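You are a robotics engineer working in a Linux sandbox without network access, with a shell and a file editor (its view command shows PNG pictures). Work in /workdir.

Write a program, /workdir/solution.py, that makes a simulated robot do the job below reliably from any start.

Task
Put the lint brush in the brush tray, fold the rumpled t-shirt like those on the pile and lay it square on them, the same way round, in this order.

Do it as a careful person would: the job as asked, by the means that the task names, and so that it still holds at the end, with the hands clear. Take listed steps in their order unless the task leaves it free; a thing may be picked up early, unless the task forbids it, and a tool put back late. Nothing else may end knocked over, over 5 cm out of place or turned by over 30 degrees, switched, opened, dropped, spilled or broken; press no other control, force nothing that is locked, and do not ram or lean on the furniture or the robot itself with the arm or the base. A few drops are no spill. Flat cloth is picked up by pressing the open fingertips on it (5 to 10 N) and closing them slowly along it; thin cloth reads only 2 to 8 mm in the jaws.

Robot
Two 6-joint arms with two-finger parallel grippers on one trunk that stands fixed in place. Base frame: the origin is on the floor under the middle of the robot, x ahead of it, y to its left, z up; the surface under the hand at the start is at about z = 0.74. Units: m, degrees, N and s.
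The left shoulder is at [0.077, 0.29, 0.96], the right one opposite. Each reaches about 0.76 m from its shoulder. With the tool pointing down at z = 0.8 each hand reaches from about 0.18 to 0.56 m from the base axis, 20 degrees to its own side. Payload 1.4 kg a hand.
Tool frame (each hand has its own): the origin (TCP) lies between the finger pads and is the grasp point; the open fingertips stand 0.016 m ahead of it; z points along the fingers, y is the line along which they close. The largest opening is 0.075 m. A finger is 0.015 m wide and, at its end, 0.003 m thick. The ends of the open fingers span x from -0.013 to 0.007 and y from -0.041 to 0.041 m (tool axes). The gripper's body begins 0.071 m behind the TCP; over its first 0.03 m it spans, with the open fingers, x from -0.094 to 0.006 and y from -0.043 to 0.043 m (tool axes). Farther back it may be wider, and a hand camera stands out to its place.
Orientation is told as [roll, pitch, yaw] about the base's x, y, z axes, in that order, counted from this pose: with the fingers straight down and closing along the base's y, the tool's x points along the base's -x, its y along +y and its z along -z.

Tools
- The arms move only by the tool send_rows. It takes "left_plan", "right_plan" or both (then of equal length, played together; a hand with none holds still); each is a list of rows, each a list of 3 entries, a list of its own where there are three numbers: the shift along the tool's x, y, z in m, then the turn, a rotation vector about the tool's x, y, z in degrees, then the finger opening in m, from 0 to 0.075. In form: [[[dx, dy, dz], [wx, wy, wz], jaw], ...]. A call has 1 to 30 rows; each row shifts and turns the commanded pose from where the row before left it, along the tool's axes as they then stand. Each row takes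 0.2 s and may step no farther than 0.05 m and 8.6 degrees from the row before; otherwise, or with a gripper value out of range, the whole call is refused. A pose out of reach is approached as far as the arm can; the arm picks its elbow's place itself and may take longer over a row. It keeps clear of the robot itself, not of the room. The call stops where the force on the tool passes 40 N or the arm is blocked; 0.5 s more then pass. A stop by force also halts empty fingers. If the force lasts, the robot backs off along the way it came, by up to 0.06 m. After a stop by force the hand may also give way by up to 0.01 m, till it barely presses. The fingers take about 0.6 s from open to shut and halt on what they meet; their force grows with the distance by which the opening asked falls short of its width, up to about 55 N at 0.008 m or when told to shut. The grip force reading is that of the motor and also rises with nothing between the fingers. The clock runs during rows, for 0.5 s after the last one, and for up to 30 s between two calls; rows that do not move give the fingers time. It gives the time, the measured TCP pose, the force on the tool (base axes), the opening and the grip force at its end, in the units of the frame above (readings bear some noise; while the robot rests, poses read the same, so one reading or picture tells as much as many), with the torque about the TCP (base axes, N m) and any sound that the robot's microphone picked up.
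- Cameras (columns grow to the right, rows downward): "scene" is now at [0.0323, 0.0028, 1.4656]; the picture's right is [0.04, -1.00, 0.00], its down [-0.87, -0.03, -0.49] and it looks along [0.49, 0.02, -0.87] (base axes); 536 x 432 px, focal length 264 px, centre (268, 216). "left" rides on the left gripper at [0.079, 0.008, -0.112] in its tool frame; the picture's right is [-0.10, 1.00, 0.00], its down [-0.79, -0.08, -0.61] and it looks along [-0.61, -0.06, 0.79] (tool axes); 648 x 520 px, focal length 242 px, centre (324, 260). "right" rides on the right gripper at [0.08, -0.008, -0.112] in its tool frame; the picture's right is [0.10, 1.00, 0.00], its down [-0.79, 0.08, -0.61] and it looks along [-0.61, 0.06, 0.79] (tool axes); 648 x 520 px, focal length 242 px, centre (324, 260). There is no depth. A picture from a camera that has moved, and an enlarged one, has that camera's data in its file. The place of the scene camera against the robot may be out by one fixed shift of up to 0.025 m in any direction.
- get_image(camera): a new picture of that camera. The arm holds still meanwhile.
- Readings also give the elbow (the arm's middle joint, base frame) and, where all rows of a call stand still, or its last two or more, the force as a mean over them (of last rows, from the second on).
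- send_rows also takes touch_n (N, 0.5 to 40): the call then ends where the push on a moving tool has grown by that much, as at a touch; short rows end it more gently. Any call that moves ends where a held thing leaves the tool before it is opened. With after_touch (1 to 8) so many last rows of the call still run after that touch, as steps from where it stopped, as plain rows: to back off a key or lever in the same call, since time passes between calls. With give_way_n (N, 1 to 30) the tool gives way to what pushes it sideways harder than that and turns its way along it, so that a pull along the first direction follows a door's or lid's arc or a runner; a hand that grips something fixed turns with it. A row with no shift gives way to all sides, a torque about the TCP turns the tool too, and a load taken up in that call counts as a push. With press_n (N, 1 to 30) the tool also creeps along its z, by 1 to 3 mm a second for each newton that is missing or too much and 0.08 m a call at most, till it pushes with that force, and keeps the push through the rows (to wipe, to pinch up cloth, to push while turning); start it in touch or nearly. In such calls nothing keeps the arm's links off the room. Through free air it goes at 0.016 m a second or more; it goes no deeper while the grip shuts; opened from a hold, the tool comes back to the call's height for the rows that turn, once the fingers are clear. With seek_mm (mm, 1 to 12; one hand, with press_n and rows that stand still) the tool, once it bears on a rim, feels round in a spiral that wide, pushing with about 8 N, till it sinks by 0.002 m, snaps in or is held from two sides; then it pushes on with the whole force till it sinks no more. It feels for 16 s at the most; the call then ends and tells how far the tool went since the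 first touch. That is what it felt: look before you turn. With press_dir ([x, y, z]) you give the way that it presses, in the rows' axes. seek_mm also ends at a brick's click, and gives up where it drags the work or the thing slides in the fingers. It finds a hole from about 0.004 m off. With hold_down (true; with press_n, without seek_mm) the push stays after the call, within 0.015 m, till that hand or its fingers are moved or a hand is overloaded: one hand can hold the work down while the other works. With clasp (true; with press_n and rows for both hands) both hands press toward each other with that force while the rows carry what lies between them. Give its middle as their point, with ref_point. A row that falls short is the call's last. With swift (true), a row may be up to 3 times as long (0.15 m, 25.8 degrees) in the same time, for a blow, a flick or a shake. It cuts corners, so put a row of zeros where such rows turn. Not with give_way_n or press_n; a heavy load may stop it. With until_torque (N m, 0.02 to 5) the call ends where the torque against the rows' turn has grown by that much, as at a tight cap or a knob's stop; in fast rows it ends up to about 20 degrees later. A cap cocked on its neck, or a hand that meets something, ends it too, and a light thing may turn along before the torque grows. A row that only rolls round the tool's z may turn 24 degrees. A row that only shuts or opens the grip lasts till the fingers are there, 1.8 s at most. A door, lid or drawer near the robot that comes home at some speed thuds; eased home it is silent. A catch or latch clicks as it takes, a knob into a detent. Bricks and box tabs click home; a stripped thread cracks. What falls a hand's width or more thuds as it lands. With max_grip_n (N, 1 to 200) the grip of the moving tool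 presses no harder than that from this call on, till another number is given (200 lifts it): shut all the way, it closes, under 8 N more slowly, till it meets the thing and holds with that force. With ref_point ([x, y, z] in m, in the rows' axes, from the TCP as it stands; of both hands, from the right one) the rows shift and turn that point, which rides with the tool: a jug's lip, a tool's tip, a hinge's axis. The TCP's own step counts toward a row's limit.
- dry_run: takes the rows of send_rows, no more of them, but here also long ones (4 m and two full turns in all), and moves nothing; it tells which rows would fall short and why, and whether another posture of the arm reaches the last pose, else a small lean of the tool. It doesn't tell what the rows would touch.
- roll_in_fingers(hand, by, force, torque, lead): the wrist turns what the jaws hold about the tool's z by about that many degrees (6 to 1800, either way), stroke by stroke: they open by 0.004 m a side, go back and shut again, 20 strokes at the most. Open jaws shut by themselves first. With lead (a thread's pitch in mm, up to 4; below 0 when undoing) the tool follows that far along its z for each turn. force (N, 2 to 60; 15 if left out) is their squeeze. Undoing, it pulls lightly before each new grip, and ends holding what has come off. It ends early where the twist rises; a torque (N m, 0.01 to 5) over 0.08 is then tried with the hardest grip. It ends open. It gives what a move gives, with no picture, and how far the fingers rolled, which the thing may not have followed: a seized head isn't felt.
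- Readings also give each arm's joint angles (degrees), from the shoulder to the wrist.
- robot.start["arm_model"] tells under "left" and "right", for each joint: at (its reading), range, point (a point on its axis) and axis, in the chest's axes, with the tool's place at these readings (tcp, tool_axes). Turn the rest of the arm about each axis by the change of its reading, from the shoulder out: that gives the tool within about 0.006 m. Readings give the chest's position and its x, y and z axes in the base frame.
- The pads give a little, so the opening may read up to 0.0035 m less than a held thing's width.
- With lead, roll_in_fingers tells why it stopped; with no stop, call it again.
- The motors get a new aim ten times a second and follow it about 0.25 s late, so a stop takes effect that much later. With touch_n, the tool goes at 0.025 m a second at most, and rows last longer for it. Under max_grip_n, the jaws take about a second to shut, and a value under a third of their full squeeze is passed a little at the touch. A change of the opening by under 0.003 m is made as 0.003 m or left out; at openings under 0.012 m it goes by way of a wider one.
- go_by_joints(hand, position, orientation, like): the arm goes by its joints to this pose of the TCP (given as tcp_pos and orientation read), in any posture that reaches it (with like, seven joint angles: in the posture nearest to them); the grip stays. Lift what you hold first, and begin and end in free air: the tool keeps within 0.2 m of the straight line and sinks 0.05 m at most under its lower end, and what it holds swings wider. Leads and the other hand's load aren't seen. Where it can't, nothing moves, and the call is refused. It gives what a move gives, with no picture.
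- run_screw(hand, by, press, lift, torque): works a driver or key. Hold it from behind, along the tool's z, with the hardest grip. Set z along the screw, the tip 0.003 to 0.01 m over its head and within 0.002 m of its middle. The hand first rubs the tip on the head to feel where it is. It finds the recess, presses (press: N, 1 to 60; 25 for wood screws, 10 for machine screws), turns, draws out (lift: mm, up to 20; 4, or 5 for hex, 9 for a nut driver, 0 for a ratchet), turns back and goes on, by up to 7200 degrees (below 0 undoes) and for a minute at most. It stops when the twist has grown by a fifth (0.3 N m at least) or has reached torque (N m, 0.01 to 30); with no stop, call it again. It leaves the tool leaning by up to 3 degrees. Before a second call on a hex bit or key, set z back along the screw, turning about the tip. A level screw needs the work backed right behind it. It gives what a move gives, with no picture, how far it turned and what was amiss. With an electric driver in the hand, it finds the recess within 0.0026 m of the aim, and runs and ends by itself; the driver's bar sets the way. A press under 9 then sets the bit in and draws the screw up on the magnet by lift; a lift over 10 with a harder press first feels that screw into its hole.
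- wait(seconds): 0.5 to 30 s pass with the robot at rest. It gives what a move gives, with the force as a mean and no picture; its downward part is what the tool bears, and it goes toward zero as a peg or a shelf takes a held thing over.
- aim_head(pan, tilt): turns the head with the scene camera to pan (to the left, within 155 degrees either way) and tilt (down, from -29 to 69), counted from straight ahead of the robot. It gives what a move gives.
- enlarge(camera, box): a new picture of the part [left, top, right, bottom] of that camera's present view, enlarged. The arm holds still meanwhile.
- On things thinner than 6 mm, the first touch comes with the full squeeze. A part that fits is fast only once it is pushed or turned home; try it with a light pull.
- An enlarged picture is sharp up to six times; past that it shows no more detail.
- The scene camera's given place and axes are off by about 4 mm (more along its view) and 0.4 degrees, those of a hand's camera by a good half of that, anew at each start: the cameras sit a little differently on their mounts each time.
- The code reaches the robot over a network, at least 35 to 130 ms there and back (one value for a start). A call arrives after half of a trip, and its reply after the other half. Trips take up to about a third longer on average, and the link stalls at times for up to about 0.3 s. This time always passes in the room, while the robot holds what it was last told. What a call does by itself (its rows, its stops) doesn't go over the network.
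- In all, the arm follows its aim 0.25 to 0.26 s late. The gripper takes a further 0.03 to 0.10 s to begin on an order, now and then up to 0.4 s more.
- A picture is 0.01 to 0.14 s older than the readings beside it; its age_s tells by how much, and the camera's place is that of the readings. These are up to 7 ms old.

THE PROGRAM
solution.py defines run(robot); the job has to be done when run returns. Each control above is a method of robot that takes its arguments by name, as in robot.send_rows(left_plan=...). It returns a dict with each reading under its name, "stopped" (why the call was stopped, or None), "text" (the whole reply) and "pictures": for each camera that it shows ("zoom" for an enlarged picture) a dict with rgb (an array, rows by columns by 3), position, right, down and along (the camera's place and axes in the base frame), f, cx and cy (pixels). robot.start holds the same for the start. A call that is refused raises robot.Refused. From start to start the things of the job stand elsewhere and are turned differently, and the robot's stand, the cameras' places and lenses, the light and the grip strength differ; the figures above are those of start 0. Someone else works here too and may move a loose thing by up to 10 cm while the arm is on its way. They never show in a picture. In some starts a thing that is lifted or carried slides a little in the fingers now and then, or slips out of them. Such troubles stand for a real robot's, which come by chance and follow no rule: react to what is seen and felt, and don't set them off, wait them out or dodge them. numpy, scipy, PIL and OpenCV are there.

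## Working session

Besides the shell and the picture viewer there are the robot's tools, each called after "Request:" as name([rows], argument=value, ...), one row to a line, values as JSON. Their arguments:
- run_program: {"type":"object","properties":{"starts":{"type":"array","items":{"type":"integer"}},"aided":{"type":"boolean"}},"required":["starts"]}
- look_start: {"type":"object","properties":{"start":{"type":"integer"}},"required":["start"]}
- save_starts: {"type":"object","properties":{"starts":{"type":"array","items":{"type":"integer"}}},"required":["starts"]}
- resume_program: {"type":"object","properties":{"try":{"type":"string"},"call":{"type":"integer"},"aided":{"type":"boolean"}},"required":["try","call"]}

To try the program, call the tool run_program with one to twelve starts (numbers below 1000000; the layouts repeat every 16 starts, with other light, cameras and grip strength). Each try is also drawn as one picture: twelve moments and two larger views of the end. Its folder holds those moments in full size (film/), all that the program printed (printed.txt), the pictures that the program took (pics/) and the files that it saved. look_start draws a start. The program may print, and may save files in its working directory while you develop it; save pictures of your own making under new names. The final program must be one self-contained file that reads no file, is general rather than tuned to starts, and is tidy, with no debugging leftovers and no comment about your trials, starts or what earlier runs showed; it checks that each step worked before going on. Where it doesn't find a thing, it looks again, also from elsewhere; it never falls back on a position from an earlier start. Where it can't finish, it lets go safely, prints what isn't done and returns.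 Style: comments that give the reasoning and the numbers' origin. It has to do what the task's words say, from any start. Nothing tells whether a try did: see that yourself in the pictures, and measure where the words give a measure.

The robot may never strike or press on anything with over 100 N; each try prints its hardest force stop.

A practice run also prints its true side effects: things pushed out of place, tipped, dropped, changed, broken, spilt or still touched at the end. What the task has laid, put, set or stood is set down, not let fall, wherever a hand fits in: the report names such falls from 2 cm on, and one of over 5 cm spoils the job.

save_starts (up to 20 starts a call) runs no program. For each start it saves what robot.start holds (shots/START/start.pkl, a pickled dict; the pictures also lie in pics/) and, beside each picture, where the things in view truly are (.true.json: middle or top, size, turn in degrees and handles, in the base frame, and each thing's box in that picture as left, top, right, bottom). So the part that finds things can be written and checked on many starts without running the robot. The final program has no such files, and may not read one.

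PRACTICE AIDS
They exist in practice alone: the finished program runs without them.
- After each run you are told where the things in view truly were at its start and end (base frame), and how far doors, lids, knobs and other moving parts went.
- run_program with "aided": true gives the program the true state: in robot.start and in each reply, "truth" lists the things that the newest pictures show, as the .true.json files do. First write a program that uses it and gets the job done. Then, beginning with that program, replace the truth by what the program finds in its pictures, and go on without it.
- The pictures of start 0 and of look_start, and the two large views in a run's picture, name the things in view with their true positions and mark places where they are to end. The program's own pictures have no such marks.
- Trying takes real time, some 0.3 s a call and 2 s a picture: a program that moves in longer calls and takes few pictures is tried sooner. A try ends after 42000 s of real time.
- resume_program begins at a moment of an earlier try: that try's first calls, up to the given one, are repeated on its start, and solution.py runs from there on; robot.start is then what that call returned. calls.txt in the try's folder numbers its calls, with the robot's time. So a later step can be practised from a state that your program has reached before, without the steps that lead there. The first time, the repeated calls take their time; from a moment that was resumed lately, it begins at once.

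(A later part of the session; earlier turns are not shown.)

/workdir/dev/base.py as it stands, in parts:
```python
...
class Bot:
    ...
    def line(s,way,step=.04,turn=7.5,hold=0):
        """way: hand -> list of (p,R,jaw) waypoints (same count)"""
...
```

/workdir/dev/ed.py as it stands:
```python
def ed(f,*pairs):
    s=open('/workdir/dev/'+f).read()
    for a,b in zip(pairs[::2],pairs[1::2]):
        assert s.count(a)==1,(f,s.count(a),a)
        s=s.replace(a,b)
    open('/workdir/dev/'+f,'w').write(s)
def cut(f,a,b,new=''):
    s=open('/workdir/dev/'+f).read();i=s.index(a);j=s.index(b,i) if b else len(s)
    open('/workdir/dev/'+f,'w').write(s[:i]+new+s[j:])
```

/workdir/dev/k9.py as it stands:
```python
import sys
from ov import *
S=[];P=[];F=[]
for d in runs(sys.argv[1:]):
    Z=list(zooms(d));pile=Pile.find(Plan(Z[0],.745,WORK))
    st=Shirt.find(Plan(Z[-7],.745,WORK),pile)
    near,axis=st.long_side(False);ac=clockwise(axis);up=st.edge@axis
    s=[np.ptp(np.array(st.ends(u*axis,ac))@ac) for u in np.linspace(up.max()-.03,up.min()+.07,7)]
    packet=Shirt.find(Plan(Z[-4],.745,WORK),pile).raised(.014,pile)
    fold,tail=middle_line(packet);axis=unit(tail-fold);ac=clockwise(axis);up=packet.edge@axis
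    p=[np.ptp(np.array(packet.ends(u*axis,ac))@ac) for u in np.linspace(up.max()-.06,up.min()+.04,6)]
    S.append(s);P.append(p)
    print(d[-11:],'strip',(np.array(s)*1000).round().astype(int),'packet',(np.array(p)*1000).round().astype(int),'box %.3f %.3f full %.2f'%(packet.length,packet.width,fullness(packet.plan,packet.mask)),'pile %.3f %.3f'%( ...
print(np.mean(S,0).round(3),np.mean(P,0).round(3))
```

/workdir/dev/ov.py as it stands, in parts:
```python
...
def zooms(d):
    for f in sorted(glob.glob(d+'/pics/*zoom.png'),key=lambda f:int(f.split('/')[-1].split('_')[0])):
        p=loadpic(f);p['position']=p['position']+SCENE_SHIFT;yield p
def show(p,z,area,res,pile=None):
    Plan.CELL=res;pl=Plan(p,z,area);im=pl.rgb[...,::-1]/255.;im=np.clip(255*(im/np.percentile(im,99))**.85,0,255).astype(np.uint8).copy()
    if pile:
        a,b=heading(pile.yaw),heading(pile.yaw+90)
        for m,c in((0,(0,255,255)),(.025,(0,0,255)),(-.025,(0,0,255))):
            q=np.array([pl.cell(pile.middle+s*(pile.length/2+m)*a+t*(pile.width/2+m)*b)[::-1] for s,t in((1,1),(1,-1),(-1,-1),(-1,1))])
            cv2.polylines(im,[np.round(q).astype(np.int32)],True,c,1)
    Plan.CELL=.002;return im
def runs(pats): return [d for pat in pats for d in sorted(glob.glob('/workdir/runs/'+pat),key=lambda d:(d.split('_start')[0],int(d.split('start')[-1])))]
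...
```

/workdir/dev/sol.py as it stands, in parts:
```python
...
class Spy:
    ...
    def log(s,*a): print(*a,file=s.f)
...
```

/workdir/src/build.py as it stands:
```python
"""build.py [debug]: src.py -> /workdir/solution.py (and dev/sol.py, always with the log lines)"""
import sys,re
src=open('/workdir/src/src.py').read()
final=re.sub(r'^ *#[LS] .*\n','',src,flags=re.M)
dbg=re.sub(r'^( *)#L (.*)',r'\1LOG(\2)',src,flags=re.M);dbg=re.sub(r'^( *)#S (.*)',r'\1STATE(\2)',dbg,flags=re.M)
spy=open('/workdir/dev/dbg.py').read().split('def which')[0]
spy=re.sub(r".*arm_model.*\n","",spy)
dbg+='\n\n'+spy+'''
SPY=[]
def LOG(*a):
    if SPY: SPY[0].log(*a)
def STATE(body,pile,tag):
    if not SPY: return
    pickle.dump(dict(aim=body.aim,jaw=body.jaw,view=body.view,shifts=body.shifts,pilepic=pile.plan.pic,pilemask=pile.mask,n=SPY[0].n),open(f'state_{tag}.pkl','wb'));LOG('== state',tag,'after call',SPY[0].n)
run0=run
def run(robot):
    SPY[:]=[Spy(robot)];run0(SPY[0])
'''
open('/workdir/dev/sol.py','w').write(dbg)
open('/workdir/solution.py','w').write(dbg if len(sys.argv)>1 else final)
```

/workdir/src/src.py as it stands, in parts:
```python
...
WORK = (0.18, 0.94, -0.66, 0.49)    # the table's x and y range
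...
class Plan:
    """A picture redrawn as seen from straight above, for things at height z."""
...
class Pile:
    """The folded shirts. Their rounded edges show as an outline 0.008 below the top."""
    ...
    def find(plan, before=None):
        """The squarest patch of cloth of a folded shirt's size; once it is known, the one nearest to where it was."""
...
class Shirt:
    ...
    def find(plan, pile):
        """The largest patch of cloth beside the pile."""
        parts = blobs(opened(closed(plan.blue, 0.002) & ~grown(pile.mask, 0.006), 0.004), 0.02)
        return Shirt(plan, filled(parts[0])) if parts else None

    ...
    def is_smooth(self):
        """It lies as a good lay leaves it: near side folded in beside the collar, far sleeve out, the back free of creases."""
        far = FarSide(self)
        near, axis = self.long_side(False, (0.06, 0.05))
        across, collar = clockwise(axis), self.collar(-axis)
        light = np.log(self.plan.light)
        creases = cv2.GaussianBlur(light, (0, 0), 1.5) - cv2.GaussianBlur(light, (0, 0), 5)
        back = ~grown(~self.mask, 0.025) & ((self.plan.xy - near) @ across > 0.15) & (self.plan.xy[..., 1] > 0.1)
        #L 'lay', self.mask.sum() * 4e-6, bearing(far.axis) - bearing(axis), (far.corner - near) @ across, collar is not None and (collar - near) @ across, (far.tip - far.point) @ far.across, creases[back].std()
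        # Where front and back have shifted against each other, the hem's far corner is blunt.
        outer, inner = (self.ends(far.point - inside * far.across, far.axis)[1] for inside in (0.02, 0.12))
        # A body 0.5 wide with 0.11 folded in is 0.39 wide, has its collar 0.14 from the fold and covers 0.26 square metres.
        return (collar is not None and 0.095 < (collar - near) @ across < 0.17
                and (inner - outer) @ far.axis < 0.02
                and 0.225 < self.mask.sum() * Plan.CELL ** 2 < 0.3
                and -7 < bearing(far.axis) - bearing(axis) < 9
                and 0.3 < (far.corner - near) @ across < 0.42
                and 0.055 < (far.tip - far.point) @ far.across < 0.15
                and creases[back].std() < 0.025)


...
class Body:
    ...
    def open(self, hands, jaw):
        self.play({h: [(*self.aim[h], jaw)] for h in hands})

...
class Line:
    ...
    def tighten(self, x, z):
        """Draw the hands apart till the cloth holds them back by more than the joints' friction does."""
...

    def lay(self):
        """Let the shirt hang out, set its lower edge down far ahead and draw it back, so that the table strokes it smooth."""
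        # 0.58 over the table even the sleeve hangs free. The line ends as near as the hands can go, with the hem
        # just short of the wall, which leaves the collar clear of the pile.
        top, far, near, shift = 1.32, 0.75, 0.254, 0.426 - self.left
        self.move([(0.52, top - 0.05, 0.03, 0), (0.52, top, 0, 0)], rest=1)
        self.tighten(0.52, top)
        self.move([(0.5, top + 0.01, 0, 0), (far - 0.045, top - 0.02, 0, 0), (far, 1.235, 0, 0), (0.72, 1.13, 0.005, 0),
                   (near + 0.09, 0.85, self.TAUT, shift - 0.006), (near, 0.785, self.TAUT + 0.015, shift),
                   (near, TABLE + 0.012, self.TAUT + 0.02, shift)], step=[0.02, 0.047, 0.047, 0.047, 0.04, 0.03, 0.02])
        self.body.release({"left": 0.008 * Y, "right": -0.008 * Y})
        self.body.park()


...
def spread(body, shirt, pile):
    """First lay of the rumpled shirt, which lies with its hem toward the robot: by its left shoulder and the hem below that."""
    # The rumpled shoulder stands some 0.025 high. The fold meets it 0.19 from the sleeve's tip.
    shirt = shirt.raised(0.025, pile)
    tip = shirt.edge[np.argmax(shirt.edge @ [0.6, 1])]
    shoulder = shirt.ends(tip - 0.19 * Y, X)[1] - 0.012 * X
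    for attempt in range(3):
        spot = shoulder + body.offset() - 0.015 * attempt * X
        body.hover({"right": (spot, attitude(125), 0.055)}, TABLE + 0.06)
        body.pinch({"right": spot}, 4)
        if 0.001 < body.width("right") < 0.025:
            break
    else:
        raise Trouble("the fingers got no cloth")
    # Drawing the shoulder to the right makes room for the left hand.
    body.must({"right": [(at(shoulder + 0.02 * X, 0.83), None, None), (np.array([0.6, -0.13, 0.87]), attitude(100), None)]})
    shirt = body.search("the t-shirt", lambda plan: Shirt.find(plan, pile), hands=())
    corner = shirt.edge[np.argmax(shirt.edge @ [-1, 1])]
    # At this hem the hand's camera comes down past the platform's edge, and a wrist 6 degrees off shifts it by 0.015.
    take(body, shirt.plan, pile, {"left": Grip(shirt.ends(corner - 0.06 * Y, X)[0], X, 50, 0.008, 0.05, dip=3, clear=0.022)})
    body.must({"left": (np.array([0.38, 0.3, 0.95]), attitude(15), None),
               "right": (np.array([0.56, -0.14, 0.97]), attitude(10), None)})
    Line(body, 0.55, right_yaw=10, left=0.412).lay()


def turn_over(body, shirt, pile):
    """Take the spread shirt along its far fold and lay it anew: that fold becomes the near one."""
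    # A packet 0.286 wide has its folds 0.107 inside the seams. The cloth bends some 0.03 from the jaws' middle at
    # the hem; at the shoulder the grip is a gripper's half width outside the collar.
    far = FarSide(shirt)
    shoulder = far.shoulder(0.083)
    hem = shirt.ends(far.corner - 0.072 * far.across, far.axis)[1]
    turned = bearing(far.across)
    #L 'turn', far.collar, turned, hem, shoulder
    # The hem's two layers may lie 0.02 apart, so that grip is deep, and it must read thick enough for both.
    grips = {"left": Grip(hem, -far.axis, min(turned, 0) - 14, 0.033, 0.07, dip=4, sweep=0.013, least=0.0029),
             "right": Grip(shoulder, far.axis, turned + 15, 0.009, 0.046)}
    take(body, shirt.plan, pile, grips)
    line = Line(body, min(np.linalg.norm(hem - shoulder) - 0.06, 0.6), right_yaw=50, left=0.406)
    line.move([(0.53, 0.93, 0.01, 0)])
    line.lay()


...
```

View /workdir/view/b.png

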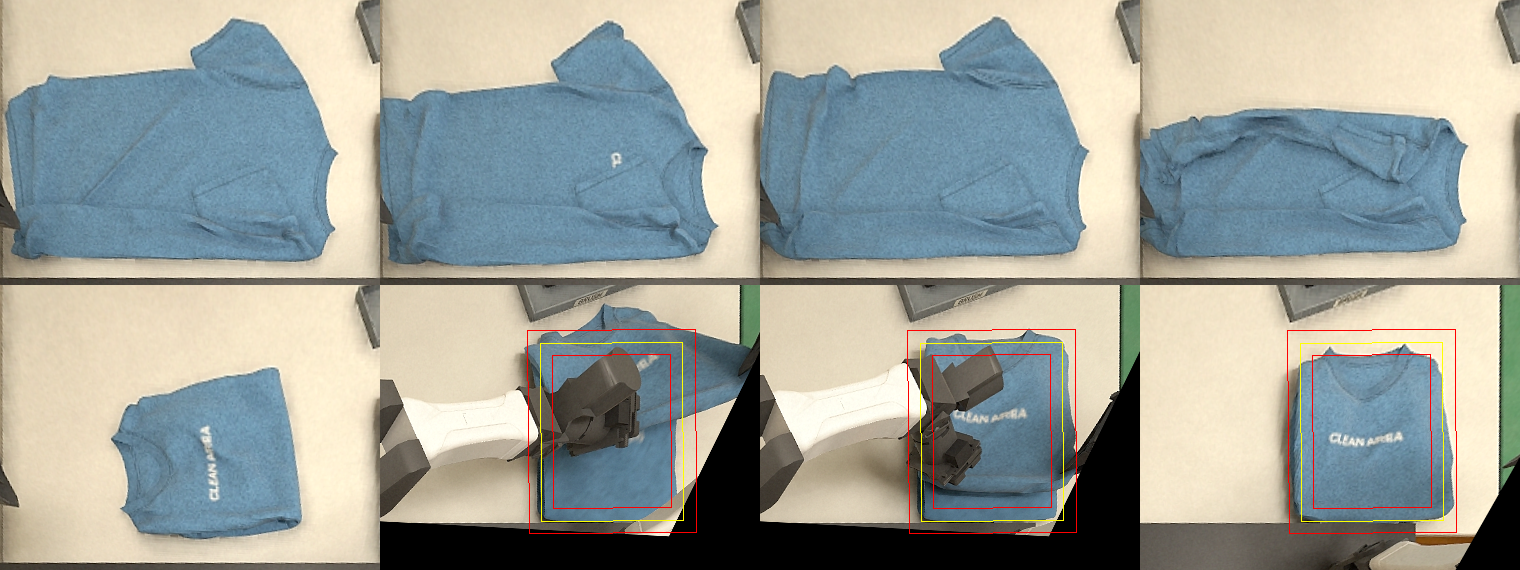

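```bash
cd /workdir/dev; cat > k21.py <<'EOF'
import re,glob,sys,numpy as np
num=lambda s:[float(x) for x in re.findall(r'-?\d+\.\d*(?:e-?\d+)?',s.replace('np.float64',''))]
R=[];F=[]
for d in [d for p in ('067*','072*','075*','081*') for d in sorted(glob.glob('/workdir/runs/'+p))]:
    ev=[];sh=[];shr=[]
    for l in open(d+'/log.txt'):
        if l.startswith('turn '): n=num(l);ev.append(dict(hem=n[-3],sh=n[-1]))
        elif l.startswith('far '): n=num(l);ev.append(dict(hem=n[-3],sh=n[1]+.045))
        elif l.startswith('sight left') and ev and 'deep' not in ev[-1]: ev[-1]['sy']=num(l)[3]
        elif l.startswith('sight right') and ev and 'deep' not in ev[-1]: ev[-1]['sr']=num(l)[3]
        elif l.startswith("pinched [('left'") and ev and 'span' not in ev[-1]: n=num(l);ev[-1]['deep']=n[0];ev[-1]['w']=n[1]
        elif l.startswith('span') and ev: n=num(l);ev[-1]['span']=n[0]+.018-n[2]
        elif l.startswith('span'): n=num(l);s0=n[0]+.018-n[2]
        elif l.startswith('held'): break
    F.append([s0,ev[0]['hem'],ev[0]['sh'],ev[0]['sy']])
    for a,b in zip(ev,ev[1:]): R.append([int(d[-2:])/1000,a['hem'],a['sy'],a['sr'],a['deep'],a['w']*10,a['span'],b['hem'],b['sh']])
R=np.array(R)*1000;print('st hem sy sr deep w span -> hem shoulder');print(R.round().astype(int))
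for k in (7,8):
  for cols in ([2,4],[2,6],[2,4,6]):
    A=np.c_[np.ones(len(R)),R[:,cols]-R[:,cols].mean(0)];c=np.linalg.lstsq(A,R[:,k],rcond=None)[0];print(k,cols,R[:,cols].mean(0).round(),c.round(2),R[:,k].std().round(1),(R[:,k]-A@c).std().round(1))
print((np.array(F)*1000).round().astype(int).T)
EOF
python3 k21.py
```

```text
st hem sy sr deep w span -> hem shoulder
[[  54  435   -9   -3   38   43  638  475 -182]
 [  54  475   -8   -1   53   39  634  478 -160]
 [  55  420   -3   -2   41   34  639  459 -186]
 [  55  459   -2   -5   49   36  624  454 -172]
 [  56  425   14    6   42   34  646  437 -206]
 [  56  437   16    4   46   34  643  434 -186]
 [  57  430   -7    0   36   42  626  476 -168]
 [  57  476   -6    4   54   34  622  486 -150]
 [  58  414   -2   13   38   40  626  485 -172]
 [  58  485   -4    5   65   34  634  464 -160]
 [  59  423  -14   -2   36   43  631  457 -172]
 [  59  457  -12   -4   37   35  629  472 -159]
 [  60  418    2    5   41   36  631  456 -196]
 [  60  456    6    4   48   34  631  452 -177]
 [  61  440    6    4   43   36  633  459 -190]
 [  61  459    8    5   53   41  632  458 -175]
 [  62  442  -12   -5   38   36  637  475 -172]
 [  62  475  -10   -8   53   36  624  474 -165]
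 [  63  374    4    4   36   40  647  466 -170]
 [  63  466    0    1   50   36  617  472 -164]
 [  64  447   -6   -2   36   43  625  491 -166]
 [  64  491   -8   -3   67   35  633  472 -159]
 [  65  427  -11   -1   36   34  627  486 -164]
 [  65  486  -14   -8   55   34  630  480 -151]
 [  72  439    3   -3   46   36  652  454 -196]
 [  72  454    4   -3   50   36  646  444 -192]
 [  73  432   -3   -4   37   36  631  477 -174]
 [  73  477   -4   -5   56   36  628  474 -155]
 [  74  418   -1   10   37   38  634  454 -172]
 [  74  454    2    0   44   44  610  478 -148]
 [  75  426  -13   -9   35   37  629  479 -172]
 [  75  479  -16  -10   47   37  632  486 -151]
 [  76  422   -2    3   41   39  616  479 -170]
 [  76  479    2   -2   66   35  626  442 -157]
 [  77  419    5   15   42   37  635  465 -186]
 [  77  465    4   11   57   32  629  458 -177]
 [  86  474    8   15   67   37  600  491 -118]
 [  86  491    8   13   85   46  582  462 -115]]
7 [2, 4] [-2. 47.] [ 4.6736e+02 -1.1600e+00  7.0000e-02] 14.6 11.5
7 [2, 6] [ -2. 629.] [467.36  -1.15  -0.49] 14.6 9.8
7 [2, 4, 6] [ -2.  47. 629.] [ 4.6736e+02 -1.0400e+00 -3.0000e-01 -6.2000e-01] 14.6 9.4
8 [2, 4] [-2. 47.] [-168.55   -0.95    1.14] 18.4 12.9
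8 [2, 6] [ -2. 629.] [-168.55   -0.56   -1.19] 18.4 10.1
8 [2, 4, 6] [ -2.  47. 629.] [-168.55   -0.77    0.6    -0.92] 18.4 8.4
[[ 611  611  611  629  603  608  608  614  627  581  606  606  605  613
   630  603  603  607  607]
 [ 435  420  425  430  414  423  418  440  442  374  447  427  439  432
   418  426  422  419  474]
 [-198 -206 -202 -190 -206 -170 -208 -172 -194 -220 -178 -194 -190 -192
  -210 -196 -194 -200 -148]
 [  -9   -3   14   -7   -2  -14    2    6  -12    4   -6  -11    3   -3
    -1  -13   -2    5    8]]
```

```bash
cd /workdir/dev; cat > /tmp/e.py <<'EOF'
from ed import *
ed('../src/src.py',
'''    def lay(self):
        """Let the shirt hang out, set its lower edge down far ahead and draw it back, so that the table strokes it smooth."""
''','''    def lay(self, whole):
        """Let the shirt hang out, set its lower edge down far ahead and draw it back, so that the table strokes it smooth.

        whole: the span between two well placed grips.
        """
''',
'''        self.tighten(0.52, top)
''','''        self.tighten(0.52, top)
        # What the span lacks hangs out past the left hand. It must not land at the wall, where no finger gets round it.
        self.left -= np.clip(whole - self.span, 0, 0.032)
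''',
'''left=0.412).lay()''','''left=0.412).lay(0.58)''',
'''    line.lay()
''','''    line.lay(0.64)
''',
'''        # Where front and back have shifted against each other, the hem's far corner is blunt.
''','''        # A hem that was gripped too deep lands pleated, which blunts its far corner.
''')
EOF
PYTHONPATH=. python3 /tmp/e.py; python3 ../src/build.py; cd ..; cp solution.py src/final_082.py; awk 'length>128' solution.py; python3 -c "import solution"; stat -c '%y %n' runs/078_*/log.txt runs/080_*/calls.txt | cut -c12-19,36- | sort; tail -qn3 runs/078_*/log.txt | grep -o "real=[0-9]*" | tr '\n' ' '; nproc; ls runs | cut -c1-3 | uniq -c | awk '$1>6' | tr '\n' ' '
```

```text
00:00:00 runs/080_start84/calls.txt
00:00:00 runs/080_start85/calls.txt
00:00:00 runs/080_start86/calls.txt
00:00:00 runs/080_start87/calls.txt
00:00:00 runs/080_start88/calls.txt
00:00:00 runs/080_start89/calls.txt
14:01:35 runs/078_start72/log.txt
14:01:38 runs/078_start82/log.txt
14:01:48 runs/078_start64/log.txt
14:01:49 runs/078_start69/log.txt
14:01:54 runs/078_start80/log.txt
14:01:55 runs/078_start83/log.txt
14:02:00 runs/078_start62/log.txt
14:02:04 runs/078_start68/log.txt
14:02:06 runs/078_start77/log.txt
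14:02:07 runs/078_start63/log.txt
14:02:09 runs/078_start75/log.txt
14:02:11 runs/078_start73/log.txt
real=68 real=62 real=44 real=59 real=56 real=42 real=66 real=63 real=61 real=61 real=45 real=62 2
      8 005      12 078 
```

Request:
run_program(starts=[90,91,92,93,94,95,96,97,98,99,100,101])

```text
start 90: the program ran to its end; ended at 390 s after 231 calls; force stops 0; side effects: none; picture: runs/082_start90/film.png
truly, at the start (base frame, m): lint brush middle [0.452, 0.317, 0.752], turned 6.0 degrees; brush tray top [0.73, -0.36, 0.744], turned -95.0 degrees; cleanroom t-shirt middle [0.451, -0.041, 0.754], its own corners (two of the hem, then the upper outer ends) [[0.212, 0.164, 0.742], [0.201, -0.19, 0.764], [0.577, -0.237, 0.743], [0.594, 0.231, 0.747]], the middle of its top edge [0.597, -0.049, 0.77], 44% lying open; folded cleanroom t-shirt middle [0.367, -0.396, 0.769], turned -89.0 degrees; folded cleanroom t-shirt middle [0.385, -0.403, 0.749], turned -91.0 degrees
truly, at the end (base frame, m): lint brush middle [0.729, -0.337, 0.756], turned -98.0 degrees; brush tray top [0.73, -0.36, 0.744], turned -94.0 degrees; cleanroom t-shirt middle [0.341, -0.402, 0.792], its own corners (two of the hem, then the upper outer ends) [[0.479, -0.338, 0.786], [0.468, -0.471, 0.79], [0.316, -0.459, 0.789], [0.408, -0.428, 0.806]], the middle of its top edge [0.529, -0.404, 0.781], 29% lying open; folded cleanroom t-shirt middle [0.367, -0.396, 0.769], turned -89.0 degrees; folded cleanroom t-shirt middle [0.385, -0.403, 0.749], turned -91.0 degrees
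The t-shirt lies on the pile: it passes the pile's edges by 0.3 cm and its middle is 1.0 cm off.

start 91: the program ran to its end; ended at 383 s after 218 calls; force stops 0; side effects: none; picture: runs/082_start91/film.png
truly, at the start (base frame, m): lint brush middle [0.47, 0.322, 0.752], turned 12.0 degrees; cleanroom t-shirt middle [0.451, -0.041, 0.754], its own corners (two of the hem, then the upper outer ends) [[0.212, 0.164, 0.742], [0.201, -0.19, 0.764], [0.577, -0.237, 0.743], [0.594, 0.231, 0.747]], the middle of its top edge [0.597, -0.049, 0.77], 44% lying open; folded cleanroom t-shirt middle [0.367, -0.396, 0.769], turned -89.0 degrees; folded cleanroom t-shirt middle [0.385, -0.403, 0.749], turned -91.0 degrees
truly, at the end (base frame, m): lint brush middle [0.703, -0.366, 0.756], turned -107.0 degrees; brush tray top [0.722, -0.36, 0.744], turned -103.0 degrees; cleanroom t-shirt middle [0.351, -0.408, 0.793], its own corners (two of the hem, then the upper outer ends) [[0.469, -0.388, 0.786], [0.409, -0.55, 0.781], [0.355, -0.454, 0.784], [0.419, -0.456, 0.802]], the middle of its top edge [0.547, -0.403, 0.781], 30% lying open; folded cleanroom t-shirt middle [0.367, -0.396, 0.769], turned -89.0 degrees; folded cleanroom t-shirt middle [0.385, -0.403, 0.749], turned -91.0 degrees
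Trying again: the fingers don't hold the brush's handle.
The t-shirt lies on the pile: it passes the pile's edges by 1.4 cm and its middle is 0.9 cm off.

start 92: the program ran to its end; ended at 372 s after 214 calls; force stops 0; side effects: none; picture: runs/082_start92/film.png
truly, at the start (base frame, m): lint brush middle [0.38, 0.317, 0.752], turned -44.0 degrees; brush tray top [0.699, -0.361, 0.744], turned -61.0 degrees; cleanroom t-shirt middle [0.451, -0.041, 0.754], its own corners (two of the hem, then the upper outer ends) [[0.212, 0.164, 0.742], [0.201, -0.19, 0.764], [0.577, -0.237, 0.743], [0.594, 0.231, 0.747]], the middle of its top edge [0.597, -0.049, 0.77], 44% lying open; folded cleanroom t-shirt middle [0.367, -0.396, 0.769], turned -89.0 degrees; folded cleanroom t-shirt middle [0.385, -0.403, 0.749], turned -91.0 degrees
truly, at the end (base frame, m): lint brush middle [0.711, -0.361, 0.756], turned -63.0 degrees; brush tray top [0.699, -0.361, 0.744], turned -61.0 degrees; cleanroom t-shirt middle [0.347, -0.393, 0.792], its own corners (two of the hem, then the upper outer ends) [[0.473, -0.331, 0.787], [0.467, -0.451, 0.788], [0.361, -0.387, 0.784], [0.442, -0.368, 0.786]], the middle of its top edge [0.536, -0.411, 0.781], 29% lying open; folded cleanroom t-shirt middle [0.367, -0.396, 0.769], turned -89.0 degrees; folded cleanroom t-shirt middle [0.385, -0.403, 0.749], turned -91.0 degrees
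The t-shirt lies on the pile: it passes the pile's edges by 0.4 cm and its middle is 0.6 cm off.

start 93: the program ran to its end; ended at 345 s after 197 calls; force stops 0; side effects: none; picture: runs/082_start93/film.png
truly, at the start (base frame, m): lint brush middle [0.43, 0.331, 0.752], turned 23.0 degrees; brush tray top [0.697, -0.382, 0.744], turned -69.0 degrees; cleanroom t-shirt middle [0.451, -0.041, 0.754], its own corners (two of the hem, then the upper outer ends) [[0.212, 0.164, 0.742], [0.201, -0.19, 0.764], [0.577, -0.237, 0.743], [0.594, 0.231, 0.747]], the middle of its top edge [0.597, -0.049, 0.77], 44% lying open; folded cleanroom t-shirt middle [0.367, -0.396, 0.769], turned -89.0 degrees; folded cleanroom t-shirt middle [0.385, -0.403, 0.749], turned -91.0 degrees; brush tray middle [0.697, -0.382, 0.752], turned -69.0 degrees
truly, at the end (base frame, m): lint brush middle [0.704, -0.371, 0.756], turned -72.0 degrees; brush tray top [0.697, -0.381, 0.744], turned -69.0 degrees; cleanroom t-shirt middle [0.347, -0.401, 0.792], its own corners (two of the hem, then the upper outer ends) [[0.476, -0.328, 0.791], [0.467, -0.442, 0.798], [0.352, -0.435, 0.804], [0.413, -0.445, 0.811]], the middle of its top edge [0.535, -0.407, 0.781], 29% lying open; folded cleanroom t-shirt middle [0.367, -0.396, 0.769], turned -89.0 degrees; folded cleanroom t-shirt middle [0.385, -0.403, 0.749], turned -91.0 degrees
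The t-shirt lies on the pile: it passes the pile's edges by 0.5 cm and its middle is 0.1 cm off.

start 94: the program ran to its end; ended at 362 s after 211 calls; force stops 0; side effects: none; picture: runs/082_start94/film.png
truly, at the start (base frame, m): lint brush middle [0.354, 0.29, 0.752], turned 6.0 degrees; cleanroom t-shirt middle [0.451, -0.041, 0.754], its own corners (two of the hem, then the upper outer ends) [[0.212, 0.164, 0.742], [0.201, -0.19, 0.764], [0.577, -0.237, 0.743], [0.594, 0.231, 0.747]], the middle of its top edge [0.597, -0.049, 0.77], 44% lying open; folded cleanroom t-shirt middle [0.367, -0.396, 0.769], turned -89.0 degrees; folded cleanroom t-shirt middle [0.385, -0.403, 0.749], turned -91.0 degrees
truly, at the end (base frame, m): lint brush middle [0.733, -0.313, 0.756], turned -98.0 degrees; brush tray top [0.737, -0.311, 0.744], turned -97.0 degrees; cleanroom t-shirt middle [0.346, -0.394, 0.792], its own corners (two of the hem, then the upper outer ends) [[0.467, -0.325, 0.787], [0.46, -0.461, 0.792], [0.354, -0.409, 0.795], [0.421, -0.444, 0.804]], the middle of its top edge [0.533, -0.408, 0.781], 29% lying open; folded cleanroom t-shirt middle [0.367, -0.396, 0.769], turned -89.0 degrees; folded cleanroom t-shirt middle [0.385, -0.403, 0.749], turned -91.0 degrees
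The t-shirt lies on the pile: it passes the pile's edges by 1.2 cm and its middle is 0.5 cm off.

start 95: the program ran to its end; ended at 348 s after 205 calls; force stops 0; side effects: none; picture: runs/082_start95/film.png
truly, at the start (base frame, m): lint brush middle [0.346, 0.245, 0.752], turned -34.0 degrees; brush tray top [0.72, -0.345, 0.744], turned -89.0 degrees; cleanroom t-shirt middle [0.451, -0.041, 0.754], its own corners (two of the hem, then the upper outer ends) [[0.212, 0.164, 0.742], [0.201, -0.19, 0.764], [0.577, -0.237, 0.743], [0.594, 0.231, 0.747]], the middle of its top edge [0.597, -0.049, 0.77], 44% lying open; folded cleanroom t-shirt middle [0.367, -0.396, 0.769], turned -89.0 degrees; folded cleanroom t-shirt middle [0.385, -0.403, 0.749], turned -91.0 degrees
truly, at the end (base frame, m): lint brush middle [0.709, -0.336, 0.756], turned -96.0 degrees; brush tray top [0.72, -0.345, 0.744], turned -89.0 degrees; cleanroom t-shirt middle [0.346, -0.397, 0.792], its own corners (two of the hem, then the upper outer ends) [[0.445, -0.332, 0.785], [0.443, -0.466, 0.789], [0.36, -0.402, 0.784], [0.434, -0.436, 0.801]], the middle of its top edge [0.545, -0.402, 0.781], 30% lying open; folded cleanroom t-shirt middle [0.367, -0.396, 0.769], turned -89.0 degrees; folded cleanroom t-shirt middle [0.385, -0.403, 0.749], turned -91.0 degrees
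The t-shirt lies on the pile: it passes the pile's edges by 1.1 cm and its middle is 0.2 cm off.

start 96: the program ran to its end; ended at 387 s after 212 calls; force stops 0; side effects: none; picture: runs/082_start96/film.png
truly, at the start (base frame, m): lint brush middle [0.439, 0.333, 0.752], turned -24.0 degrees; brush tray top [0.726, -0.392, 0.744], turned -59.0 degrees; cleanroom t-shirt middle [0.451, -0.041, 0.754], its own corners (two of the hem, then the upper outer ends) [[0.212, 0.164, 0.742], [0.201, -0.19, 0.764], [0.577, -0.237, 0.743], [0.594, 0.231, 0.747]], the middle of its top edge [0.597, -0.049, 0.77], 44% lying open; folded cleanroom t-shirt middle [0.367, -0.396, 0.769], turned -89.0 degrees; folded cleanroom t-shirt middle [0.385, -0.403, 0.749], turned -91.0 degrees
truly, at the end (base frame, m): lint brush middle [0.721, -0.414, 0.756], turned -60.0 degrees; brush tray top [0.724, -0.393, 0.744], turned -59.0 degrees; cleanroom t-shirt middle [0.336, -0.397, 0.794], its own corners (two of the hem, then the upper outer ends) [[0.468, -0.344, 0.785], [0.443, -0.472, 0.792], [0.335, -0.462, 0.788], [0.417, -0.36, 0.787]], the middle of its top edge [0.522, -0.404, 0.781], 29% lying open; folded cleanroom t-shirt middle [0.367, -0.396, 0.769], turned -89.0 degrees; folded cleanroom t-shirt middle [0.385, -0.403, 0.749], turned -91.0 degrees
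The t-shirt lies on the pile: it passes the pile's edges by 0.9 cm and its middle is 0.5 cm off.

start 97: the program ran to its end; ended at 344 s after 203 calls; force stops 0; side effects: none; picture: runs/082_start97/film.png
truly, at the start (base frame, m): lint brush middle [0.401, 0.337, 0.752], turned -8.0 degrees; brush tray top [0.686, -0.323, 0.744], turned -90.0 degrees; cleanroom t-shirt middle [0.451, -0.041, 0.754], its own corners (two of the hem, then the upper outer ends) [[0.212, 0.164, 0.742], [0.201, -0.19, 0.764], [0.577, -0.237, 0.743], [0.594, 0.231, 0.747]], the middle of its top edge [0.597, -0.049, 0.77], 44% lying open; folded cleanroom t-shirt middle [0.367, -0.396, 0.769], turned -89.0 degrees; folded cleanroom t-shirt middle [0.385, -0.403, 0.749], turned -91.0 degrees; brush tray middle [0.686, -0.323, 0.752], turned -90.0 degrees
truly, at the end (base frame, m): lint brush middle [0.696, -0.31, 0.756], turned -92.0 degrees; brush tray top [0.686, -0.323, 0.744], turned -90.0 degrees; cleanroom t-shirt middle [0.345, -0.398, 0.793], its own corners (two of the hem, then the upper outer ends) [[0.468, -0.352, 0.786], [0.44, -0.5, 0.797], [0.353, -0.459, 0.795], [0.404, -0.425, 0.785]], the middle of its top edge [0.545, -0.394, 0.781], 29% lying open; folded cleanroom t-shirt middle [0.367, -0.396, 0.769], turned -89.0 degrees; folded cleanroom t-shirt middle [0.385, -0.403, 0.749], turned -91.0 degrees
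The t-shirt lies on the pile: it passes the pile's edges by 0.9 cm and its middle is 0.4 cm off.

start 98: the program ran to its end; ended at 372 s after 204 calls; force stops 0; side effects: none; picture: runs/082_start98/film.png
truly, at the start (base frame, m): lint brush middle [0.332, 0.304, 0.752], turned -35.0 degrees; brush tray top [0.738, -0.373, 0.744], turned -80.0 degrees; cleanroom t-shirt middle [0.451, -0.041, 0.754], its own corners (two of the hem, then the upper outer ends) [[0.212, 0.164, 0.742], [0.201, -0.19, 0.764], [0.577, -0.237, 0.743], [0.594, 0.231, 0.747]], the middle of its top edge [0.597, -0.049, 0.77], 44% lying open; folded cleanroom t-shirt middle [0.367, -0.396, 0.769], turned -89.0 degrees; folded cleanroom t-shirt middle [0.385, -0.403, 0.749], turned -91.0 degrees
truly, at the end (base frame, m): lint brush middle [0.728, -0.383, 0.756], turned -81.0 degrees; brush tray top [0.738, -0.373, 0.744], turned -80.0 degrees; cleanroom t-shirt middle [0.349, -0.402, 0.791], its own corners (two of the hem, then the upper outer ends) [[0.485, -0.352, 0.784], [0.448, -0.481, 0.788], [0.395, -0.415, 0.789], [0.401, -0.477, 0.807]], the middle of its top edge [0.54, -0.393, 0.781], 29% lying open; folded cleanroom t-shirt middle [0.367, -0.396, 0.769], turned -89.0 degrees; folded cleanroom t-shirt middle [0.385, -0.403, 0.749], turned -91.0 degrees
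The t-shirt lies on the pile: it passes the pile's edges by 0.9 cm and its middle is 0.5 cm off.

start 99: the program ran to its end; ended at 361 s after 208 calls; force stops 0; side effects: none; picture: runs/082_start99/film.png
truly, at the start (base frame, m): lint brush middle [0.41, 0.292, 0.752], turned 5.0 degrees; brush tray top [0.685, -0.365, 0.744], turned -86.0 degrees; cleanroom t-shirt middle [0.451, -0.041, 0.754], its own corners (two of the hem, then the upper outer ends) [[0.212, 0.164, 0.742], [0.201, -0.19, 0.764], [0.577, -0.237, 0.743], [0.594, 0.231, 0.747]], the middle of its top edge [0.597, -0.049, 0.77], 44% lying open; folded cleanroom t-shirt middle [0.367, -0.396, 0.769], turned -89.0 degrees; folded cleanroom t-shirt middle [0.385, -0.403, 0.749], turned -91.0 degrees; brush tray middle [0.685, -0.365, 0.752], turned -86.0 degrees
truly, at the end (base frame, m): lint brush middle [0.705, -0.348, 0.756], turned -88.0 degrees; brush tray top [0.685, -0.365, 0.744], turned -86.0 degrees; cleanroom t-shirt middle [0.343, -0.398, 0.792], its own corners (two of the hem, then the upper outer ends) [[0.493, -0.301, 0.786], [0.49, -0.491, 0.791], [0.341, -0.41, 0.784], [0.393, -0.41, 0.785]], the middle of its top edge [0.526, -0.399, 0.781], 30% lying open; folded cleanroom t-shirt middle [0.366, -0.397, 0.769], turned -90.0 degrees; folded cleanroom t-shirt middle [0.385, -0.403, 0.749], turned -91.0 degrees
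The t-shirt lies on the pile: it passes the pile's edges by 1.2 cm and its middle is 0.4 cm off.

start 100: the program ran to its end; ended at 363 s after 207 calls; force stops 0; side effects: none; picture: runs/082_start100/film.png
truly, at the start (base frame, m): lint brush middle [0.328, 0.245, 0.752], turned -20.0 degrees; brush tray top [0.735, -0.345, 0.744], turned -103.0 degrees; cleanroom t-shirt middle [0.451, -0.041, 0.754], its own corners (two of the hem, then the upper outer ends) [[0.212, 0.164, 0.742], [0.201, -0.19, 0.764], [0.577, -0.237, 0.743], [0.594, 0.231, 0.747]], the middle of its top edge [0.597, -0.049, 0.77], 44% lying open; folded cleanroom t-shirt middle [0.367, -0.396, 0.769], turned -89.0 degrees; folded cleanroom t-shirt middle [0.385, -0.403, 0.749], turned -91.0 degrees
truly, at the end (base frame, m): lint brush middle [0.731, -0.32, 0.756], turned -101.0 degrees; brush tray top [0.716, -0.345, 0.744], turned -97.0 degrees; cleanroom t-shirt middle [0.344, -0.397, 0.792], its own corners (two of the hem, then the upper outer ends) [[0.486, -0.338, 0.786], [0.467, -0.474, 0.788], [0.399, -0.403, 0.784], [0.404, -0.433, 0.798]], the middle of its top edge [0.526, -0.383, 0.781], 29% lying open; folded cleanroom t-shirt middle [0.367, -0.396, 0.769], turned -89.0 degrees; folded cleanroom t-shirt middle [0.385, -0.403, 0.749], turned -91.0 degrees
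The t-shirt lies on the pile: it passes the pile's edges by 1.1 cm and its middle is 0.7 cm off.

start 101: the program ran to its end; ended at 344 s after 202 calls; force stops 0; side effects: none; picture: runs/082_start101/film.png
truly, at the start (base frame, m): lint brush middle [0.399, 0.276, 0.752], turned 18.0 degrees; cleanroom t-shirt middle [0.451, -0.041, 0.754], its own corners (two of the hem, then the upper outer ends) [[0.212, 0.164, 0.742], [0.201, -0.19, 0.764], [0.577, -0.237, 0.743], [0.594, 0.231, 0.747]], the middle of its top edge [0.597, -0.049, 0.77], 44% lying open; folded cleanroom t-shirt middle [0.367, -0.396, 0.769], turned -89.0 degrees; folded cleanroom t-shirt middle [0.385, -0.403, 0.749], turned -91.0 degrees
truly, at the end (base frame, m): lint brush middle [0.753, -0.313, 0.756], turned -77.0 degrees; brush tray top [0.754, -0.31, 0.744], turned -79.0 degrees; cleanroom t-shirt middle [0.352, -0.398, 0.791], its own corners (two of the hem, then the upper outer ends) [[0.467, -0.347, 0.785], [0.445, -0.481, 0.79], [0.365, -0.426, 0.784], [0.428, -0.444, 0.799]], the middle of its top edge [0.558, -0.395, 0.776], 31% lying open; folded cleanroom t-shirt middle [0.367, -0.396, 0.769], turned -89.0 degrees; folded cleanroom t-shirt middle [0.385, -0.403, 0.749], turned -91.0 degrees
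The t-shirt lies on the pile: it passes the pile's edges by 1.6 cm and its middle is 0.6 cm off.
```

```bash
cd /workdir/dev; python3 ov.py '082_start9[6-9]' '082_start10*'; cp ../view/a.png ../view/b.png; python3 ov.py '082_start9[0-5]'; python3 k9.py '082*'
```

```text
082_start90 strip [273 281 271 279 277 273 261] packet [267 290 296 288 280 281] box 0.371 0.296 full 0.91 pile 0.355 0.283
082_start91 strip [272 278 278 272 264 258 250] packet [238 260 300 296 288 278] box 0.382 0.304 full 0.88 pile 0.359 0.287
082_start92 strip [267 275 277 275 270 267 255] packet [258 284 282 286 286 286] box 0.369 0.290 full 0.92 pile 0.356 0.283
082_start93 strip [253 271 283 289 284 281 269] packet [266 279 289 294 295 295] box 0.363 0.297 full 0.92 pile 0.359 0.285
082_start94 strip [241 265 275 273 269 267 257] packet [255 279 283 287 285 285] box 0.366 0.287 full 0.92 pile 0.358 0.283
082_start95 strip [237 255 275 277 279 274 263] packet [261 269 273 283 284 288] box 0.378 0.289 full 0.91 pile 0.352 0.281
082_start96 strip [245 263 278 281 279 277 265] packet [259 267 275 283 285 287] box 0.368 0.288 full 0.90 pile 0.358 0.287
082_start97 strip [241 269 277 279 273 275 271] packet [262 272 271 279 281 281] box 0.376 0.283 full 0.92 pile 0.352 0.279
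082_start98 strip [261 267 273 280 273 267 251] packet [268 281 279 279 276 289] box 0.374 0.288 full 0.92 pile 0.359 0.287
082_start99 strip [273 285 285 287 285 287 271] packet [273 302 304 303 301 310] box 0.362 0.313 full 0.91 pile 0.359 0.287
82_start100 strip [275 281 281 281 275 277 269] packet [272 297 302 304 300 298] box 0.367 0.307 full 0.90 pile 0.357 0.283
82_start101 strip [259 265 279 283 281 282 275] packet [284 305 299 288 287 285] box 0.382 0.306 full 0.91 pile 0.362 0.289
[0.258 0.271 0.278 0.28  0.276 0.274 0.263] [0.264 0.282 0.288 0.289 0.287 0.289]
```

View /workdir/view/a.png

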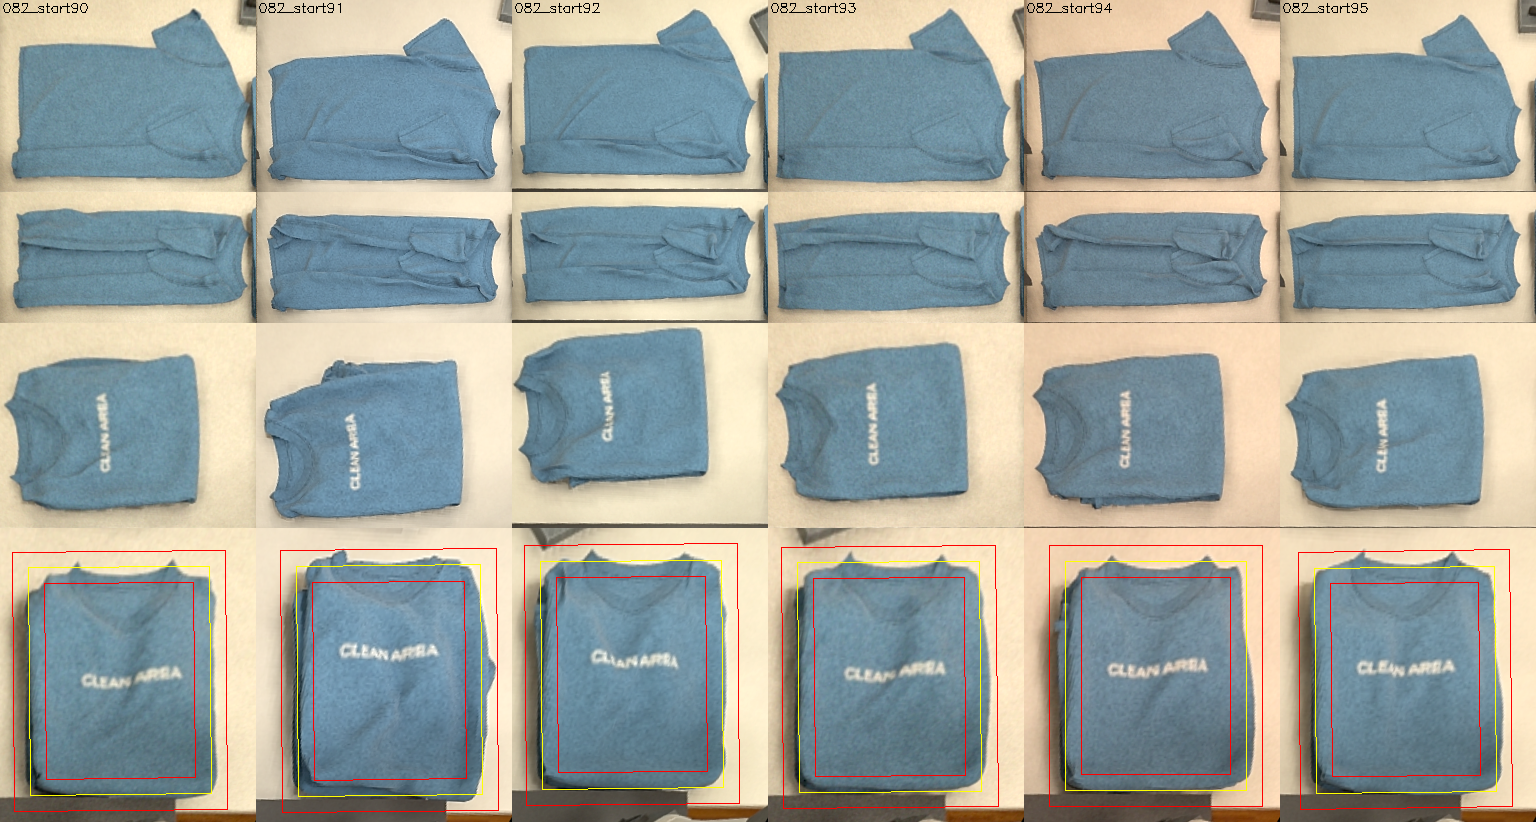

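View /workdir/view/b.png

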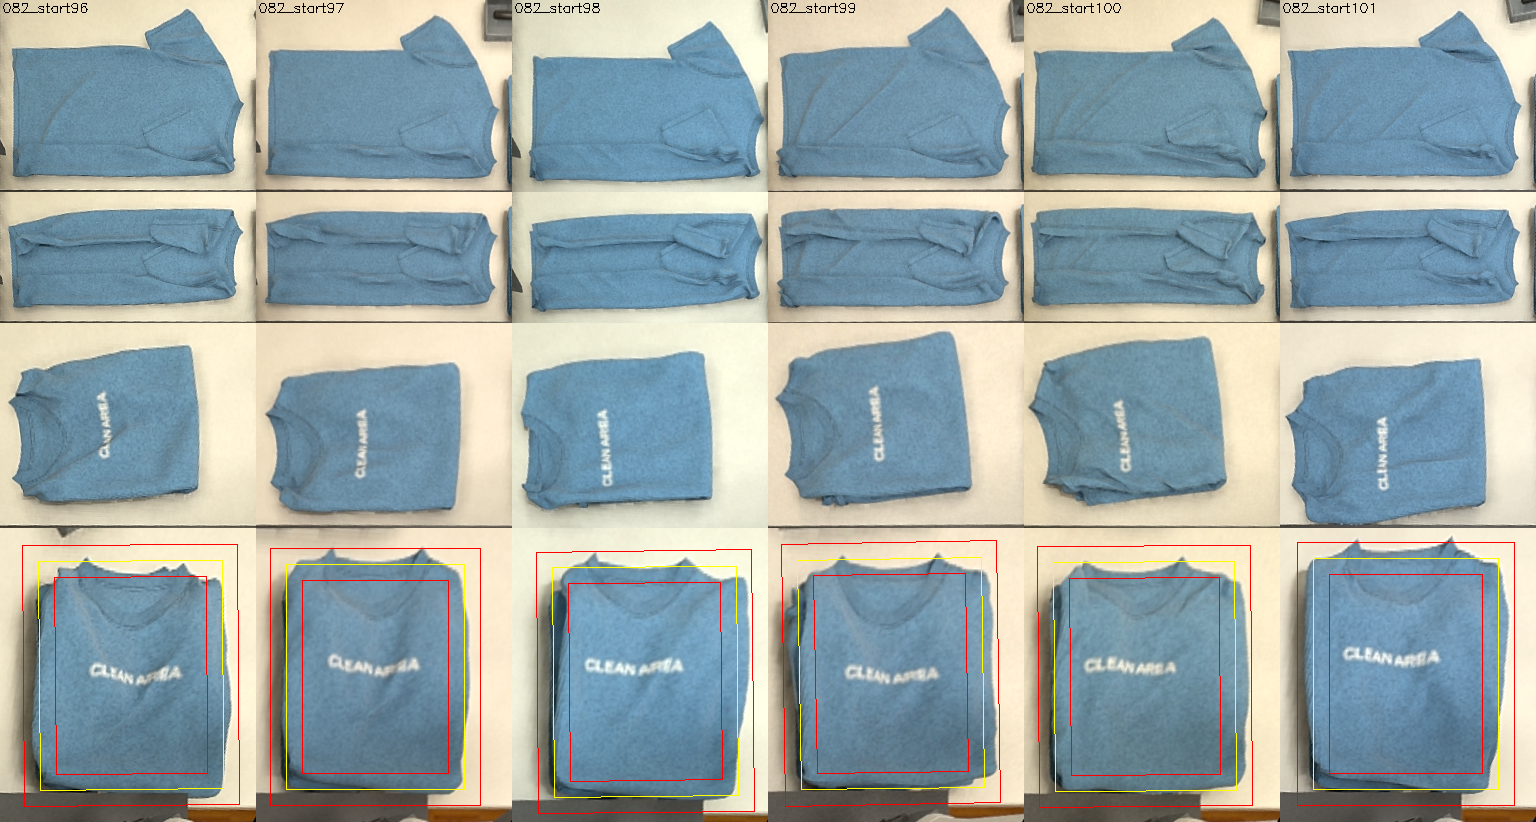

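```bash
cd /workdir/dev; cat > k22.py <<'EOF'
from ov import *
ims=[]
for d in runs(sys.argv[1:]):
    Z=list(zooms(d));pile=Pile.find(Plan(Z[0],.745,WORK))
    im=show(Z[-1],.79,(.15,.61,-.6,-.21),.0008,pile)
    cv2.putText(im,d.split('_')[-1],(2,14),0,.5,(0,0,0));cv2.line(im,(100,10),(100+round(.015/.0008),10),(0,0,0),3);cv2.putText(im,'1.5 cm',(125,14),0,.45,(0,0,0));ims.append(im)
cv2.imwrite('/workdir/view/a.png',np.vstack([np.hstack(ims[:3]),np.hstack(ims[3:])]))
EOF
python3 k22.py 082_start91 082_start94 082_start99 082_start96 082_start100 082_start101
```

```text
(no output)
```

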